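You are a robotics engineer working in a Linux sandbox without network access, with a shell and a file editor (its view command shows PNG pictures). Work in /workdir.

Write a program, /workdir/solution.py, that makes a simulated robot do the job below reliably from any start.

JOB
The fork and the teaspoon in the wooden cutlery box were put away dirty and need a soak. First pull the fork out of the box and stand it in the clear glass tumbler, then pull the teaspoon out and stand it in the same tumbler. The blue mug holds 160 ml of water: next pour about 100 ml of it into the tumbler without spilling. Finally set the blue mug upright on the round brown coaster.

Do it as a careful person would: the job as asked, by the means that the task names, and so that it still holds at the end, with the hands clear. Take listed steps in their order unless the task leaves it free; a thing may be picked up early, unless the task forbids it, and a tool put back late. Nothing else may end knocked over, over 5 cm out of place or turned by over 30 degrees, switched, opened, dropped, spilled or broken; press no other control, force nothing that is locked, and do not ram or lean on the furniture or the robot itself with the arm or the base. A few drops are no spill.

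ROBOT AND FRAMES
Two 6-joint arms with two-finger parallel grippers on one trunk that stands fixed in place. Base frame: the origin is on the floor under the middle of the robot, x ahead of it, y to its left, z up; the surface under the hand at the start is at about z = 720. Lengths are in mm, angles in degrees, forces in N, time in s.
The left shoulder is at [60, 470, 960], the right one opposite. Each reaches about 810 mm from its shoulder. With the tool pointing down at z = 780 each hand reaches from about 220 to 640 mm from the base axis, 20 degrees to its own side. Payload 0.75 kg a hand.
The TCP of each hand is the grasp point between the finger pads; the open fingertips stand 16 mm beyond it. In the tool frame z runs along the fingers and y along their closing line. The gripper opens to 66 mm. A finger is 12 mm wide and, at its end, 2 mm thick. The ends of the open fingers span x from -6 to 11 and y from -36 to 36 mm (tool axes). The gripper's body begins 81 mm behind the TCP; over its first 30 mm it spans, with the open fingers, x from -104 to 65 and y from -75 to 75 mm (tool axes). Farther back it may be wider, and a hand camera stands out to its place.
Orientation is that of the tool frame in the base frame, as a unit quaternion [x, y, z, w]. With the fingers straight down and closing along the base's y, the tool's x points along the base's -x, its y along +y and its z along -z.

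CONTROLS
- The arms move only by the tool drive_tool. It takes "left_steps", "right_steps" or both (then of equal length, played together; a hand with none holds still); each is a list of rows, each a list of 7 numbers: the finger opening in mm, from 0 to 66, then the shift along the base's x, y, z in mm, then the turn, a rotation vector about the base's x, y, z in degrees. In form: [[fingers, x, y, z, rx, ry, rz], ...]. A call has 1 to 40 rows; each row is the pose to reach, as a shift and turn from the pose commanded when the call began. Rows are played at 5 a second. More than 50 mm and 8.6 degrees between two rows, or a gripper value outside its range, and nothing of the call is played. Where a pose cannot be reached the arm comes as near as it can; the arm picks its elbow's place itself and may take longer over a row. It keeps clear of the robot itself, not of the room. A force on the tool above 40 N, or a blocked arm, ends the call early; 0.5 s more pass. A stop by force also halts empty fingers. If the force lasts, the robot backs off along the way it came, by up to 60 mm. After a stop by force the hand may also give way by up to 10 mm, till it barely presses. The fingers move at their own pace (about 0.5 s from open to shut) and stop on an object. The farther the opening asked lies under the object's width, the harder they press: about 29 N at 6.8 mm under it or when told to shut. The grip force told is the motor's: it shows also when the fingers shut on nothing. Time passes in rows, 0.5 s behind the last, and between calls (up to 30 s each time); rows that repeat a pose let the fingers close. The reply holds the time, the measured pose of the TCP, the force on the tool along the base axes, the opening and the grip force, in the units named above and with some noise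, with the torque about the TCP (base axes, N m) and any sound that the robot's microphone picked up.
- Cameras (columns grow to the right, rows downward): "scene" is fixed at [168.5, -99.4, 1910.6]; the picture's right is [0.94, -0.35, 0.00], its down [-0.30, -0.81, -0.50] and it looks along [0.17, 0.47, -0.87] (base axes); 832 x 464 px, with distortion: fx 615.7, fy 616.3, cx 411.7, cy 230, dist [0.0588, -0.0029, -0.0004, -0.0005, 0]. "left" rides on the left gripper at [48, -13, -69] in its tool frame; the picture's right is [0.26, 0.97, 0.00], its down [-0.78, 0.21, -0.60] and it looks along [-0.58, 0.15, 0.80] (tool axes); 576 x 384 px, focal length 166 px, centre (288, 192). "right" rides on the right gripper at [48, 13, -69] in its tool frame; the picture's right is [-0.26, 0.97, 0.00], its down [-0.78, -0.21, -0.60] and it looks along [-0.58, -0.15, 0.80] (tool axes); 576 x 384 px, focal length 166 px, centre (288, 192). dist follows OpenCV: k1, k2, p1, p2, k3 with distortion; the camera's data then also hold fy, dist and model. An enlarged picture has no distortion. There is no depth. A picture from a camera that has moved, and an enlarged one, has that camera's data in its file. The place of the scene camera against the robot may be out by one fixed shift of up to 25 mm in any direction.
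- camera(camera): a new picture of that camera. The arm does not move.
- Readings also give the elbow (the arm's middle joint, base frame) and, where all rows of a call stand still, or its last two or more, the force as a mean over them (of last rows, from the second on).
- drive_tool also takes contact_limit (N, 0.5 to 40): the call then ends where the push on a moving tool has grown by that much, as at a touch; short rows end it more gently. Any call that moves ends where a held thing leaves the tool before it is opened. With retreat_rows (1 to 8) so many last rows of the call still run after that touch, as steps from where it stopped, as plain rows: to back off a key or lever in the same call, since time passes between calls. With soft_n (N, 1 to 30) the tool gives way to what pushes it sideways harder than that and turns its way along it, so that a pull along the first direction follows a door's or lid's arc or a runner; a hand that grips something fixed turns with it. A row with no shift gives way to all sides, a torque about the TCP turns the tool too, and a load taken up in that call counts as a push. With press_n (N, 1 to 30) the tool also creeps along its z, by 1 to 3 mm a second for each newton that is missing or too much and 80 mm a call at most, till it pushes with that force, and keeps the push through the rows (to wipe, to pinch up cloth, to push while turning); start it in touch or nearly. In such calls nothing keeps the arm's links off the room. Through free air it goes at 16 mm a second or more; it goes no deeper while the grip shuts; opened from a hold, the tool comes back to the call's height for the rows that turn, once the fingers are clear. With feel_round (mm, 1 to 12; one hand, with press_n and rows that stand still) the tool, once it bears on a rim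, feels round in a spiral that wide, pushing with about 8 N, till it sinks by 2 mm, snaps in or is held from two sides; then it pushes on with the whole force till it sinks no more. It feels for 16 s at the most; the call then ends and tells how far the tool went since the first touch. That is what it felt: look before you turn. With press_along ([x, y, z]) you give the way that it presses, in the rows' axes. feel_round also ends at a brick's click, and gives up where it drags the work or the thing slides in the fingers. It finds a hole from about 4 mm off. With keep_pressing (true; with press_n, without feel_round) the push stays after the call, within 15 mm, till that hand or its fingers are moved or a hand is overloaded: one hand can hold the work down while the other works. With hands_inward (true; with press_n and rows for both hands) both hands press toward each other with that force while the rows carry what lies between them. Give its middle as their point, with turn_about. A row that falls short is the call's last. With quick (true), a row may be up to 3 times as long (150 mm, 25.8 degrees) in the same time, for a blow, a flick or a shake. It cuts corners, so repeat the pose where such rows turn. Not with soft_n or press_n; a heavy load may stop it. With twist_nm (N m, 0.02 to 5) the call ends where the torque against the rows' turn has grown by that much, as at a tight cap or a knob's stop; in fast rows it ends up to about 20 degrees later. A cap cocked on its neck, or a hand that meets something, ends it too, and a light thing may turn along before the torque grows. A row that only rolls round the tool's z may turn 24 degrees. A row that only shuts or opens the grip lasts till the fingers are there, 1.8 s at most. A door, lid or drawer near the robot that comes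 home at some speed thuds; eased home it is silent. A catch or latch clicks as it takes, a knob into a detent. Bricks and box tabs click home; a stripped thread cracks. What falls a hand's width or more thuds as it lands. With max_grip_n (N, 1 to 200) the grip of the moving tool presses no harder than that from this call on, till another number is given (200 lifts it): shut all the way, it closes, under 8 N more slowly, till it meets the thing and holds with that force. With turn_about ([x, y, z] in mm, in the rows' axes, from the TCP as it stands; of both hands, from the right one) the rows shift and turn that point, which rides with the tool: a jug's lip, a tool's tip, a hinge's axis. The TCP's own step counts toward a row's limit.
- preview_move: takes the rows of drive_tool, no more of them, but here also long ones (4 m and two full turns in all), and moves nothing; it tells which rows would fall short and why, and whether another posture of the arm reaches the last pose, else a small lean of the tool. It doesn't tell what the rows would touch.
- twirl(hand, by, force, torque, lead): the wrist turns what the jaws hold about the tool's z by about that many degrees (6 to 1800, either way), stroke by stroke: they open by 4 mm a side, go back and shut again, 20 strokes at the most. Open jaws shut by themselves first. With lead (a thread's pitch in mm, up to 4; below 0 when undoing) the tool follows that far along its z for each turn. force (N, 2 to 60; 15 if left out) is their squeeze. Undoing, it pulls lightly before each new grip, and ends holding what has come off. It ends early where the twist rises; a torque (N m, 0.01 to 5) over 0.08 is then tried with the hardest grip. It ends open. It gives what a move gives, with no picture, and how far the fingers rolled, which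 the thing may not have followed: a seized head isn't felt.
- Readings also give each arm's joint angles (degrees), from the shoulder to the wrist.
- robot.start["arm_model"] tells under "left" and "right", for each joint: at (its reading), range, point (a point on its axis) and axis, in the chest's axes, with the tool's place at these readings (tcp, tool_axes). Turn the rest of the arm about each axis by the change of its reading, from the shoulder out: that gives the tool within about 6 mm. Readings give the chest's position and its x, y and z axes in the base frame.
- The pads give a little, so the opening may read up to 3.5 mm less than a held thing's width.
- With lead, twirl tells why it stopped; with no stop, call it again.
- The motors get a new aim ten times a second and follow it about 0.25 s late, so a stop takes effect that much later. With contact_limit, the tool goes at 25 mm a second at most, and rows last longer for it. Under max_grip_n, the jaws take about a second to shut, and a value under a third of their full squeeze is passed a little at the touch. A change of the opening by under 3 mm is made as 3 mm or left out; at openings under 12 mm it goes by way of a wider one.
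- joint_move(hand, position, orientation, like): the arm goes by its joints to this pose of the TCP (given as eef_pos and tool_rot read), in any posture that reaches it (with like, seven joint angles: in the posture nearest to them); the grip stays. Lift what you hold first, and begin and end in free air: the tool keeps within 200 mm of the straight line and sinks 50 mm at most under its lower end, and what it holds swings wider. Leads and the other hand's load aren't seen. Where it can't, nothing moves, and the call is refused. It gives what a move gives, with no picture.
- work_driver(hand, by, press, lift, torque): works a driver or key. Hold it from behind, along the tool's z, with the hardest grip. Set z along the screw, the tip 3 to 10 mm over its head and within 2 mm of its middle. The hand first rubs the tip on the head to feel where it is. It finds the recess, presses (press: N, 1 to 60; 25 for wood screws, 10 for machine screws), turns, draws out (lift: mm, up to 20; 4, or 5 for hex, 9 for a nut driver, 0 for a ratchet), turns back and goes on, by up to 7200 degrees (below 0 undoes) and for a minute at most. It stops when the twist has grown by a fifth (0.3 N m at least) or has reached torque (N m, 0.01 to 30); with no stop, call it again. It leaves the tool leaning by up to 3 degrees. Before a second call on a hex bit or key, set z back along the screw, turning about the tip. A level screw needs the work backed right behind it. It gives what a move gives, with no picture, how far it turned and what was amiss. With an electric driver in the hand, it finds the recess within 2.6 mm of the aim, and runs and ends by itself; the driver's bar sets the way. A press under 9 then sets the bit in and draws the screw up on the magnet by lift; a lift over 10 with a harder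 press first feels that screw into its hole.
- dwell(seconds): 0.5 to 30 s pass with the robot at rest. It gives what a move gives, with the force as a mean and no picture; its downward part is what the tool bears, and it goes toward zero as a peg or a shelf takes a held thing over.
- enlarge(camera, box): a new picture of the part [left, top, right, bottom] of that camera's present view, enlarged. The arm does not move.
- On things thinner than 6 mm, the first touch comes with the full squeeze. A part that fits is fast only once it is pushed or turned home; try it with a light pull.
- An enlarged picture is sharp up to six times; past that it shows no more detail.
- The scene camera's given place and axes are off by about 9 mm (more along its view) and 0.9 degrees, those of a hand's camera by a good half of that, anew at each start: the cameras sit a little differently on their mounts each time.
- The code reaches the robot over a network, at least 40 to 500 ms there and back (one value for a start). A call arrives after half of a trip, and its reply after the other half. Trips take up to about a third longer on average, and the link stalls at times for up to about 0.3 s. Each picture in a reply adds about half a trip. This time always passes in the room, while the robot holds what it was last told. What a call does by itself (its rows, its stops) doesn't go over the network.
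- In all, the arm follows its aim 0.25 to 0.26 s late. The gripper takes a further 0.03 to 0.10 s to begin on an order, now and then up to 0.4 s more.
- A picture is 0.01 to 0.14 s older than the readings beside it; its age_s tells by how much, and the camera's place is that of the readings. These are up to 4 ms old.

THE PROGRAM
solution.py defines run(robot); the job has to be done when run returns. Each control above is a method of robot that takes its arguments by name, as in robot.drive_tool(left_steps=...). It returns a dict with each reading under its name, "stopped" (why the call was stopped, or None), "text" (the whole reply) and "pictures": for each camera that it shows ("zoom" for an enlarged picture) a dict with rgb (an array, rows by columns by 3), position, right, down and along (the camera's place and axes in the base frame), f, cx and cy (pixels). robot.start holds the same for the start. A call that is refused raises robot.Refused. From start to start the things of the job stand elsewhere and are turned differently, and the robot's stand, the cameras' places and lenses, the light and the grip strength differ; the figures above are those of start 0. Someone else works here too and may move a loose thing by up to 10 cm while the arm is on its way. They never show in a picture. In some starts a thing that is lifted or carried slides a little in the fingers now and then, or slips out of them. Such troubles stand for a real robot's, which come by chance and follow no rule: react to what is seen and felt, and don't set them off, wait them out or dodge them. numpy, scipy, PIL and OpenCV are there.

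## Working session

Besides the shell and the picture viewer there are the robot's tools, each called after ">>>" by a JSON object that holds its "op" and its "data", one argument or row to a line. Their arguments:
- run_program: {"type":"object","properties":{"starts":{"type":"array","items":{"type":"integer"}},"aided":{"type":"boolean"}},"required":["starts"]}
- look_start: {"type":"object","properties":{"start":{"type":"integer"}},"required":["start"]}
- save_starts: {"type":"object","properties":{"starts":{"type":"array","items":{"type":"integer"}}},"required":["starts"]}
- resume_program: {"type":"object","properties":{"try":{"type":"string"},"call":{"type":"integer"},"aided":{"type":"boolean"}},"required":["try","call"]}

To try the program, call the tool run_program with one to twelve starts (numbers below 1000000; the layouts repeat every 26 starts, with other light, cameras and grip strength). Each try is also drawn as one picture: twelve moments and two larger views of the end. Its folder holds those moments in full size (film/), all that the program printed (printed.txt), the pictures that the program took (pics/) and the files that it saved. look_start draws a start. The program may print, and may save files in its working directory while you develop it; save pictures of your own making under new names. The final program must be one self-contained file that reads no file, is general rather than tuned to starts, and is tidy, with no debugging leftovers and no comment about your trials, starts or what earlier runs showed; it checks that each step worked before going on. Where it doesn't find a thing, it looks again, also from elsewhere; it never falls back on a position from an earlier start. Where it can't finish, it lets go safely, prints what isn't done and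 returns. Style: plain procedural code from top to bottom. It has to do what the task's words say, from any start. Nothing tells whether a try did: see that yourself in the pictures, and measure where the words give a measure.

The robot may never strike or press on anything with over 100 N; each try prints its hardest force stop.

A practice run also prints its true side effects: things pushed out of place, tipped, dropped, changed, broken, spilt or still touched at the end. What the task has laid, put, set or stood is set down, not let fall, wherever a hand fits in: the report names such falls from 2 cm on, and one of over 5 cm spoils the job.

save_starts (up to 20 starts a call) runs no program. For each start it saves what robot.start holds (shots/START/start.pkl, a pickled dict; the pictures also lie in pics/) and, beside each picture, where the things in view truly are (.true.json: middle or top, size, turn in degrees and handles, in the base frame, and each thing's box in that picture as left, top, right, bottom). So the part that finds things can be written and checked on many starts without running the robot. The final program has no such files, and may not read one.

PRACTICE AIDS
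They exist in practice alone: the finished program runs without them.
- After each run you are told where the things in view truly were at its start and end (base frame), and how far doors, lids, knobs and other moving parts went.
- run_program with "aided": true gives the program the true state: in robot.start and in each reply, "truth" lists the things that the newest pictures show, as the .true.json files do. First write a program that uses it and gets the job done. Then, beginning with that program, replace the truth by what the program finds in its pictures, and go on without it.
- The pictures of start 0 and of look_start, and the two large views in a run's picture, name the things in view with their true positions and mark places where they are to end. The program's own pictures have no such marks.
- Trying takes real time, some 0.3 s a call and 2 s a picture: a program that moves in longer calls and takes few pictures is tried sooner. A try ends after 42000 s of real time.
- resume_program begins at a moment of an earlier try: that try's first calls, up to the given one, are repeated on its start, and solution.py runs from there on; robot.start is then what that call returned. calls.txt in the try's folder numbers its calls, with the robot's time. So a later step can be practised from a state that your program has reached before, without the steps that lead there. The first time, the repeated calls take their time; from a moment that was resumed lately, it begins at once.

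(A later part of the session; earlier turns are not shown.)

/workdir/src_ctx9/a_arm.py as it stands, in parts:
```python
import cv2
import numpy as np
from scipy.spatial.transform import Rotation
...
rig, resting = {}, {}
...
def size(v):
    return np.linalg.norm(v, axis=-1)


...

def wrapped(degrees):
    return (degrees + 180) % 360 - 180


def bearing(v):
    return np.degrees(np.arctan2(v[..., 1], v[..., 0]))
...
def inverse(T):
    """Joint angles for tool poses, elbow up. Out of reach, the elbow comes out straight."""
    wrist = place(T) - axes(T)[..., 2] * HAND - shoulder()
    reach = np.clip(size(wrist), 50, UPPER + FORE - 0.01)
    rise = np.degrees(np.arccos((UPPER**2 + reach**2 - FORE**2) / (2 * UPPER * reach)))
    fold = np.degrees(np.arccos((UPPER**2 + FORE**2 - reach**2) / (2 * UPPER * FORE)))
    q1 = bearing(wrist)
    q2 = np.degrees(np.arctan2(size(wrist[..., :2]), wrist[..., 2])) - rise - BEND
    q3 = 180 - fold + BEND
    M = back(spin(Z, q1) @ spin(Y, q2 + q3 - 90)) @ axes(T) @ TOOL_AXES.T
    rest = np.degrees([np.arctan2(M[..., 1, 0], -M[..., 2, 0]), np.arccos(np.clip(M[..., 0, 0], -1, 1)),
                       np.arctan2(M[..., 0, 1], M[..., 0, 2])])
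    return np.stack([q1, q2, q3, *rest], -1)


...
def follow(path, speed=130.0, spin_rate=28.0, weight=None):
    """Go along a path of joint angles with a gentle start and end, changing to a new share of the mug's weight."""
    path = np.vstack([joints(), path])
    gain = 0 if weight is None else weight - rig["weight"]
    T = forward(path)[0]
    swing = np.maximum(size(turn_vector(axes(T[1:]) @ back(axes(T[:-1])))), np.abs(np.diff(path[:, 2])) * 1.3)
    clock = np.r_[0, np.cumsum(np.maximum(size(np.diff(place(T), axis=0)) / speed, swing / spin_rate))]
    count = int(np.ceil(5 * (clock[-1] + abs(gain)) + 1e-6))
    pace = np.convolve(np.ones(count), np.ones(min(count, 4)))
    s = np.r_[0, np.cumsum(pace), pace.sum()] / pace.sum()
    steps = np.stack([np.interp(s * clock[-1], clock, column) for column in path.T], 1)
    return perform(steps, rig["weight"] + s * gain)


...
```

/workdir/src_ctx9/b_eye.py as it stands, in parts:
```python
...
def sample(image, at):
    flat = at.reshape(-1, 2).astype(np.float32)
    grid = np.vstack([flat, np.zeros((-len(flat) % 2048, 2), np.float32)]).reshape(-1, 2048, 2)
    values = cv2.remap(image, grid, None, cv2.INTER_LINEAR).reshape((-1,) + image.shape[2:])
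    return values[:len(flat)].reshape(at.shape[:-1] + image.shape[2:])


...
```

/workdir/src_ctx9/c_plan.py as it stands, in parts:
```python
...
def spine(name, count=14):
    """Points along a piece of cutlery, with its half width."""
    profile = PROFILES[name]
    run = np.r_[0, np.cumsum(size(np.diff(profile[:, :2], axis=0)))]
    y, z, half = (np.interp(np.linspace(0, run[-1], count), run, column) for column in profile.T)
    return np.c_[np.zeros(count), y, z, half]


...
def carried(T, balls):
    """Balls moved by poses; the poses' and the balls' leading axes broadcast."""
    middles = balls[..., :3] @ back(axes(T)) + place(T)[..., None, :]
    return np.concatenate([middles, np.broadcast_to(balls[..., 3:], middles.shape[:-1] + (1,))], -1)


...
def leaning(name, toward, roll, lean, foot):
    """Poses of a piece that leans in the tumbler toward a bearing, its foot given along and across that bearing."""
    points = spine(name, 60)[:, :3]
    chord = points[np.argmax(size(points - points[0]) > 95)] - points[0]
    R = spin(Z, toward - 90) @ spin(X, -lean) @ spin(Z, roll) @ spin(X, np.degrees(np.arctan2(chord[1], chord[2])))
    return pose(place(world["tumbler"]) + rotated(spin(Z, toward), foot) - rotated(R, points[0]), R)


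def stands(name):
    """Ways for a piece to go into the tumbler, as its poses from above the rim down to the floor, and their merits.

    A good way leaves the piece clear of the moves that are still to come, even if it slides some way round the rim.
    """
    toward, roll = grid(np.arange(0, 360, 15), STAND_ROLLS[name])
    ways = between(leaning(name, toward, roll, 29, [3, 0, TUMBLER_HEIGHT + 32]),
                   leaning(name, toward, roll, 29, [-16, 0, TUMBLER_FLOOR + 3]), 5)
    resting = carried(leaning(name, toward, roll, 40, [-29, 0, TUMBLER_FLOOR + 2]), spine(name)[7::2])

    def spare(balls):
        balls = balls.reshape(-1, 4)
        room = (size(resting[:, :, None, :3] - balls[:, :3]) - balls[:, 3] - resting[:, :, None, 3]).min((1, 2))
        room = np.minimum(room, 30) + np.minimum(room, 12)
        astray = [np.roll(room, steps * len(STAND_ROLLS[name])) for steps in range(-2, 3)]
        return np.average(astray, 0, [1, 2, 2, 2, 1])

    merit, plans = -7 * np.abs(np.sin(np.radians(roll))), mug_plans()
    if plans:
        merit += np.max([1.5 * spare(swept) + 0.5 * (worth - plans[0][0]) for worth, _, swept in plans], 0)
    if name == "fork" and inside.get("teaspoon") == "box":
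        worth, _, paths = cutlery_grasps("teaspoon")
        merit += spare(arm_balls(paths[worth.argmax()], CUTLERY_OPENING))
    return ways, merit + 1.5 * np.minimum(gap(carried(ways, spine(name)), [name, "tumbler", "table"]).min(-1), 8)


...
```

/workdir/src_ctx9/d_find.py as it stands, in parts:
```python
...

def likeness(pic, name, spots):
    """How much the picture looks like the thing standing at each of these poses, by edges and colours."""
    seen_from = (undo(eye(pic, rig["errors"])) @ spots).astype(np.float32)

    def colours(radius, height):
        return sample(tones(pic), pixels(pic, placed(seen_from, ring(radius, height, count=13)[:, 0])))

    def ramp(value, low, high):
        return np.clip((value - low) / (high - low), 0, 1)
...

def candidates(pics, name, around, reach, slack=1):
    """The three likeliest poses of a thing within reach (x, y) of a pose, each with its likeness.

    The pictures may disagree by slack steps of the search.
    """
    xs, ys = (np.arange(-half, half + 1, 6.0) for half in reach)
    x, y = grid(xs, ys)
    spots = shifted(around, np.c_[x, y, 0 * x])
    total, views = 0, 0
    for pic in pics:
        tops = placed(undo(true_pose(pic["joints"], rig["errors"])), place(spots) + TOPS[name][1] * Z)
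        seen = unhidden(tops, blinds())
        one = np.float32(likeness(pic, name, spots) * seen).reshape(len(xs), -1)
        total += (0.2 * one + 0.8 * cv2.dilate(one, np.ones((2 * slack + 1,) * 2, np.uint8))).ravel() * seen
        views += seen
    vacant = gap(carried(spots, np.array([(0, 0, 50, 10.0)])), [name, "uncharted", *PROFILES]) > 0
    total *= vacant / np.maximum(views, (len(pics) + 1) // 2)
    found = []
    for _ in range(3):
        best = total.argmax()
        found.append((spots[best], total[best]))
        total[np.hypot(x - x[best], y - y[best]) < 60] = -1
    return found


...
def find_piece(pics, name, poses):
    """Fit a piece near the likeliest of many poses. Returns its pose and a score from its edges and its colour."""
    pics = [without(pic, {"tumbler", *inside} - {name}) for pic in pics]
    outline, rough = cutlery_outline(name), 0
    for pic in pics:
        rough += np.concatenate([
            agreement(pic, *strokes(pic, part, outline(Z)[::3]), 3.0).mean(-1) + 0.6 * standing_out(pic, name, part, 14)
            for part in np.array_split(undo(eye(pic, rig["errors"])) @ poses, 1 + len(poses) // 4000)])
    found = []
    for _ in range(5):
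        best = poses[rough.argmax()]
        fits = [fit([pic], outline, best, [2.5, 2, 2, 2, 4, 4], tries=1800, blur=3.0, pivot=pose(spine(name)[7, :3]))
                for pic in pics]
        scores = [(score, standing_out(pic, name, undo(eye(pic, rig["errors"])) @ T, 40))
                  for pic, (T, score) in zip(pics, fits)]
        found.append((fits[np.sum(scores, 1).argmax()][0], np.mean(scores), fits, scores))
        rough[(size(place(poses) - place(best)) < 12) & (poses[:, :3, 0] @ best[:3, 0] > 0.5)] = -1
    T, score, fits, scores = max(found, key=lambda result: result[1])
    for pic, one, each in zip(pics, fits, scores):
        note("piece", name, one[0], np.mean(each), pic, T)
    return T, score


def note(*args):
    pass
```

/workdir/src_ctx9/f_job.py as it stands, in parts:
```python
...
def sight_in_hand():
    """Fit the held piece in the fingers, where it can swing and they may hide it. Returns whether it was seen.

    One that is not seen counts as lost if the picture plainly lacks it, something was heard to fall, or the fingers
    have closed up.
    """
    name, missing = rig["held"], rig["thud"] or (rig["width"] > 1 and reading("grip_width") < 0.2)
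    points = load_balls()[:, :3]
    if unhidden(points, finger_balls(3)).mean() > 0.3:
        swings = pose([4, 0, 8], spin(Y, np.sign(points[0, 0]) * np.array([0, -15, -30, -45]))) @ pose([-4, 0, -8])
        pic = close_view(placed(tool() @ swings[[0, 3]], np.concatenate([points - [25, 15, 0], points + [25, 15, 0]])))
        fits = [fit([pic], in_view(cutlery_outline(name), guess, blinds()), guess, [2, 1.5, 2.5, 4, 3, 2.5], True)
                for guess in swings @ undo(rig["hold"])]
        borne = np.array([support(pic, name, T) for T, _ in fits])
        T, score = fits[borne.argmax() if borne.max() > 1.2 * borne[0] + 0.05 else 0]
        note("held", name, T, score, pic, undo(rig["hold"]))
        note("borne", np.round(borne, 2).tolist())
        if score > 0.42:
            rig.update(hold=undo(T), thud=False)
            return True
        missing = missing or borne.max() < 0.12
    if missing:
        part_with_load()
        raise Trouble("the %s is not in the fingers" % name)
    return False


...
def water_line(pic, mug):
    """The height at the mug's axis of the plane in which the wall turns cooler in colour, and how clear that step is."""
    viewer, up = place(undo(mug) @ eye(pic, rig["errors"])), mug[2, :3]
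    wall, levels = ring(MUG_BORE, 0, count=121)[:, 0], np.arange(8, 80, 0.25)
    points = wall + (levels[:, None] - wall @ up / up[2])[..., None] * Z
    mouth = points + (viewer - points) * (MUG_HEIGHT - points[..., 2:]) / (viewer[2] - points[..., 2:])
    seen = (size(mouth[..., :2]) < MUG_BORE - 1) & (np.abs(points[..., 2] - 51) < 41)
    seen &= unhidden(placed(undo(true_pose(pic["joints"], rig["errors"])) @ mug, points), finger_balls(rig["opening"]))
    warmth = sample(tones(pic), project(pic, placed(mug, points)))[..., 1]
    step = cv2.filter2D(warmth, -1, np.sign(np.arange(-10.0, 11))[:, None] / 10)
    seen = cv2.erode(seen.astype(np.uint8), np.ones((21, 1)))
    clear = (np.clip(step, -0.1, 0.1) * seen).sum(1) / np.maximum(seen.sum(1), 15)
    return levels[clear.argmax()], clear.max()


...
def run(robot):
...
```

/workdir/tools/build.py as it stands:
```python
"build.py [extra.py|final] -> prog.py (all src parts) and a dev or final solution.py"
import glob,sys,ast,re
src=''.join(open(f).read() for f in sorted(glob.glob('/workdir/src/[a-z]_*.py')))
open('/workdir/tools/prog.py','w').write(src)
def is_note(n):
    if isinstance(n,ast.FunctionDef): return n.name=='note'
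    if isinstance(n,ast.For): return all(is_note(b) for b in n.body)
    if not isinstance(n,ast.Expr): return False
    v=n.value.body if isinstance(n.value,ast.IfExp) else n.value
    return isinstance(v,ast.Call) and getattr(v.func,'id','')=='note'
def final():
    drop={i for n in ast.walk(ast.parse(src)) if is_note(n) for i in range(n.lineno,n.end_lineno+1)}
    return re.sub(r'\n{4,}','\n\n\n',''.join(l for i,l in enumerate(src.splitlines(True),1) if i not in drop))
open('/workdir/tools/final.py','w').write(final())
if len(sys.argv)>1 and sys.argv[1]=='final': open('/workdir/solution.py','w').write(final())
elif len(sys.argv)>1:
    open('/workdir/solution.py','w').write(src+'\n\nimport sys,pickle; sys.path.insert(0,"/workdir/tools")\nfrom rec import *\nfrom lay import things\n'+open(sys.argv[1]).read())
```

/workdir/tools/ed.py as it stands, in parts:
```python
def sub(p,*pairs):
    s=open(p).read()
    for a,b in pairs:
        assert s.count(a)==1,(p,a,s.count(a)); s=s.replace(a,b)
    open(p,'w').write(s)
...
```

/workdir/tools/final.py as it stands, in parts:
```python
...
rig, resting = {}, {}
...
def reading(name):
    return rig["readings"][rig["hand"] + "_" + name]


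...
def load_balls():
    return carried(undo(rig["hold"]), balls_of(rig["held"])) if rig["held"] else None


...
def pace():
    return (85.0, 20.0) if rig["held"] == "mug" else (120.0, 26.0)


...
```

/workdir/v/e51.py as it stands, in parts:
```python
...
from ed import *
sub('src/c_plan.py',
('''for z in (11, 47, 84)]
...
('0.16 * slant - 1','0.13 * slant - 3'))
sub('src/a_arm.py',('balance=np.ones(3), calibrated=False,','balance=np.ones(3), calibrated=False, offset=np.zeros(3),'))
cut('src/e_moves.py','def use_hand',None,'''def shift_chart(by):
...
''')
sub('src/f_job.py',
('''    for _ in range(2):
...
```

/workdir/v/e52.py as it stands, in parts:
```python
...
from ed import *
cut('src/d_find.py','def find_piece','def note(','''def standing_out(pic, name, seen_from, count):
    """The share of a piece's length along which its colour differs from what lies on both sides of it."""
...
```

View /workdir/v/a.png

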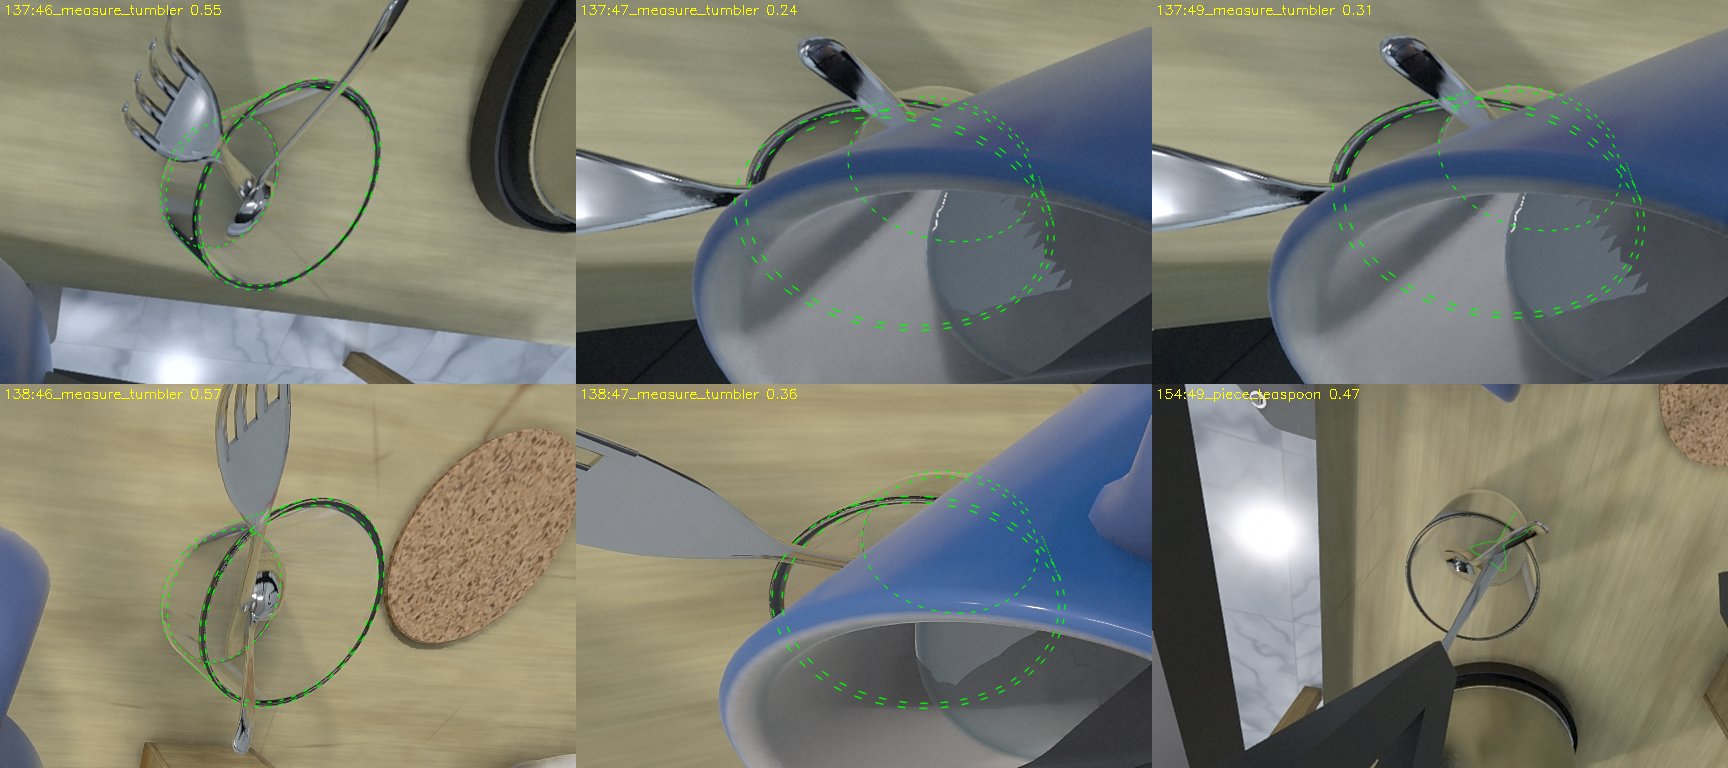

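```bash
cd /workdir && cat tools/ed.py && python3 - <<'E'
import sys; sys.path.insert(0,'tools')
from ed import *
sub('src/f_job.py',
('''    One that is not seen counts as lost if the picture plainly lacks it, something was heard to fall, or the fingers
    have closed up.
    """
    name, missing = rig["held"], rig["thud"] or (rig["width"] > 1 and reading("grip_width") < 0.2)
    points = load_balls()[:, :3]
''','''    One that is not seen counts as lost if the fingers have closed up, or are shut and something was heard to fall.
    """
    name, points = rig["held"], load_balls()[:, :3]
'''),
('''        missing = missing or borne.max() < 0.12
    if missing:
''','''    if reading("grip_width") < 0.4 and (rig["width"] > 1 or rig["thud"]):
'''),
('''    """The height at the mug's axis of the plane in which the wall turns cooler in colour, and how clear that step is."""''',
 '''    """The height at the mug's axis of the plane in which the wall turns cooler in colour, and how clearly it does."""'''),
)
E
python3 tools/build.py; awk 'length>120 {print FILENAME": "FNR": "$0}' tools/final.py; wc tools/final.py
cat > tools/unused.py <<'E'
import ast,collections,re
s=open('/workdir/tools/final.py').read(); t=ast.parse(s)
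loads=collections.Counter(n.id for n in ast.walk(t) if isinstance(n,ast.Name) and isinstance(n.ctx,ast.Load))
top=set()
for n in t.body:
    names=[n.name] if isinstance(n,(ast.FunctionDef,ast.ClassDef)) else [m.id for m in ast.walk(n) if isinstance(m,ast.Name) and isinstance(m.ctx,ast.Store)]
    top|=set(names)
    for k in names:
        if not loads[k]: print('unused',k)
for f in t.body:
    if isinstance(f,ast.FunctionDef):
        L={n.id for n in ast.walk(f) if isinstance(n,ast.Name) and isinstance(n.ctx,ast.Load)}
        S={n.id for n in ast.walk(f) if isinstance(n,ast.Name) and isinstance(n.ctx,ast.Store)}|{a.arg for a in ast.walk(f) if isinstance(a,ast.arg)}
        if S-L-{'_'}: print(f.name,'unused',S-L-{'_'})
        if S&top: print(f.name,'shadows',S&top)
E
python3 tools/unused.py
```

```text
def sub(p,*pairs):
    s=open(p).read()
    for a,b in pairs:
        assert s.count(a)==1,(p,a,s.count(a)); s=s.replace(a,b)
    open(p,'w').write(s)
def cut(p,a,b,new):
    s=open(p).read(); i=s.index(a); j=s.index(b,i) if b else len(s); open(p,'w').write(s[:i]+new+s[j:])
tools/final.py: 1732:     to_do = ["stand the fork", "stand the teaspoon", "pour the water", "set the mug on the coaster", "confirm the result"]
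 1749 10261 79437 tools/final.py
unused wrapped
inverse shadows {'rest'}
follow shadows {'pace'}
sample shadows {'grid'}
finger_outline unused {'viewer'}
spine shadows {'run'}
stands shadows {'resting'}
coaster_outline unused {'viewer'}
cutlery_outline unused {'viewer'}
likeness shadows {'inside'}
coaster_under_mug unused {'viewer'}
```

```bash
cd /workdir && grep -n "wrapped" -r src v/dev.py tools/dbg.py tools/lay.py | head; python3 - <<'E'
import sys; sys.path.insert(0,'tools')
from ed import *
sub('src/a_arm.py',
('''def wrapped(degrees):
    return (degrees + 180) % 360 - 180


''',''),
('''    rest = np.degrees([np.arctan2(M[..., 1, 0], -M[..., 2, 0]), np.arccos(np.clip(M[..., 0, 0], -1, 1)),
                       np.arctan2(M[..., 0, 1], M[..., 0, 2])])
    return np.stack([q1, q2, q3, *rest], -1)''','''    q4, q5, q6 = np.degrees([np.arctan2(M[..., 1, 0], -M[..., 2, 0]), np.arccos(np.clip(M[..., 0, 0], -1, 1)),
                             np.arctan2(M[..., 0, 1], M[..., 0, 2])])
    return np.stack([q1, q2, q3, q4, q5, q6], -1)'''),
('''    pace = np.convolve(np.ones(count), np.ones(min(count, 4)))
    s = np.r_[0, np.cumsum(pace), pace.sum()] / pace.sum()''','''    speeds = np.convolve(np.ones(count), np.ones(min(count, 4)))
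    s = np.r_[0, np.cumsum(speeds), speeds.sum()] / speeds.sum()'''),
('import cv2\n','''"""Stand the fork and then the teaspoon in the tumbler, pour 100 ml from the blue mug, and set it on the coaster.

Things are found by fitting their outlines to the hand cameras' pictures, which also calibrates each arm.
Poses are 4 x 4 matrices in the base frame, lengths are in millimetres and angles in degrees.
A hold is the tool's pose in the frame of the thing that it holds.
"""
import cv2
'''))
sub('src/b_eye.py',
('''    grid = np.vstack([flat,''','''    block = np.vstack([flat,'''),('cv2.remap(image, grid,','cv2.remap(image, block,'))
sub('src/c_plan.py',
('''    run = np.r_[0, np.cumsum(size(np.diff(profile[:, :2], axis=0)))]
    y, z, half = (np.interp(np.linspace(0, run[-1], count), run, column) for column in profile.T)''',
'''    along = np.r_[0, np.cumsum(size(np.diff(profile[:, :2], axis=0)))]
    y, z, half = (np.interp(np.linspace(0, along[-1], count), along, column) for column in profile.T)'''),
('''    resting = carried(leaning(''','''    settled = carried(leaning('''),
('''(size(resting[:, :, None, :3] - balls[:, :3]) - balls[:, 3] - resting[:, :, None, 3])''','''(size(settled[:, :, None, :3] - balls[:, :3]) - balls[:, 3] - settled[:, :, None, 3])'''))
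s=open('src/d_find.py').read()
i,j=s.index('def likeness'),s.index('def candidates')
import re
s=s[:i]+re.sub(r'\binside\b','within',s[i:j]).replace('outside','around')+s[j:]
open('src/d_find.py','w').write(s)
sub('src/d_find.py',
('np.mean(scores), fits, scores))','np.mean(scores)))'),
('''    T, score, fits, scores = max(found, key=lambda result: result[1])
    for pic, one, each in zip(pics, fits, scores):
        note("piece", name, one[0], np.mean(each), pic, T)
    return T, score
''','''    for pic in pics:
        note("piece", name, *max(found, key=lambda result: result[1]), pic, found[0][0])
    return max(found, key=lambda result: result[1])
'''))
sub('src/f_job.py',('''    to_do = ["stand the fork", "stand the teaspoon", "pour the water", "set the mug on the coaster", "confirm the result"]''',
'''    to_do = ["stand the fork", "stand the teaspoon", "pour the water", "set the mug on the coaster", "check the result"]'''))
E
python3 tools/build.py final; awk 'length>120 {print FILENAME": "FNR": "$0}' tools/final.py; python3 tools/unused.py; grep -n "note\b" solution.py; python3 -c "import solution"; sed -n '/^def likeness/,/^def candidates/p' solution.py
```

```text
src/a_arm.py:69:def wrapped(degrees):
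unused run
finger_outline unused {'viewer'}
coaster_outline unused {'viewer'}
cutlery_outline unused {'viewer'}
coaster_under_mug unused {'viewer'}
def likeness(pic, name, spots):
    """How much the picture looks like the thing standing at each of these poses, by edges and colours."""
    seen_from = (undo(eye(pic, rig["errors"])) @ spots).astype(np.float32)

    def colours(radius, height):
        return sample(tones(pic), pixels(pic, placed(seen_from, ring(radius, height, count=13)[:, 0])))

    def ramp(value, low, high):
        return np.clip((value - low) / (high - low), 0, 1)

    if name == "box":
        fits = agreement(pic, *strokes(pic, seen_from, box_outline(Z)[::2]), 1.5).mean(-1)
        within = colours(27, 95)
        return (fits + 0.1) * ramp(within[..., 1].mean(1), 0.1, 0.25) * ramp(
            np.median(colours(100, 30)[..., 0], 1) - within[..., 0].mean(1), 0.05, 0.45)
    radius, height = TOPS[name]
    fits = agreement(pic, *strokes(pic, seen_from, ring(radius, height, count=25)), 1.5).mean(-1) + 0.1
    within, around = colours(0.65 * radius, height), np.quantile(colours(1.45 * radius, height), 0.7, 1)
    blue = ramp(-within[..., 1], 0.2, 0.45).mean(1)
    if name == "jar":
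        return fits * blue**2
    if name == "kettle":
        return fits * ramp(within[..., 0].mean(1), 4.4, 4.1) * ramp(np.abs(within[..., 1]).mean(1), 0.3, 0.15)
    if name == "mug":
        wall = ramp(-colours(39, 60)[..., 1], 0.15, 0.4).mean(1)
        return fits * ramp(wall, 0, 0.25) * ramp(blue, 0.4, 0.1) * ramp(within[..., 1].mean(1), 0.4, 0.25)
    redder = np.median(within[..., 2], 1) - around[:, 2]
    if name == "coaster":
        return fits * ramp(redder, 0.04, 0.16) * ramp(within[..., 0].std(1), 0.3, 0.15)
    return fits * ramp(redder, 0.16, 0.06) * ramp(np.median(within[..., 1], 1), 0.05, 0.25)


def candidates(pics, name, around, reach, slack=1):grep: src/__pycache__/a_arm.cpython-313.pyc: binary file matches
```

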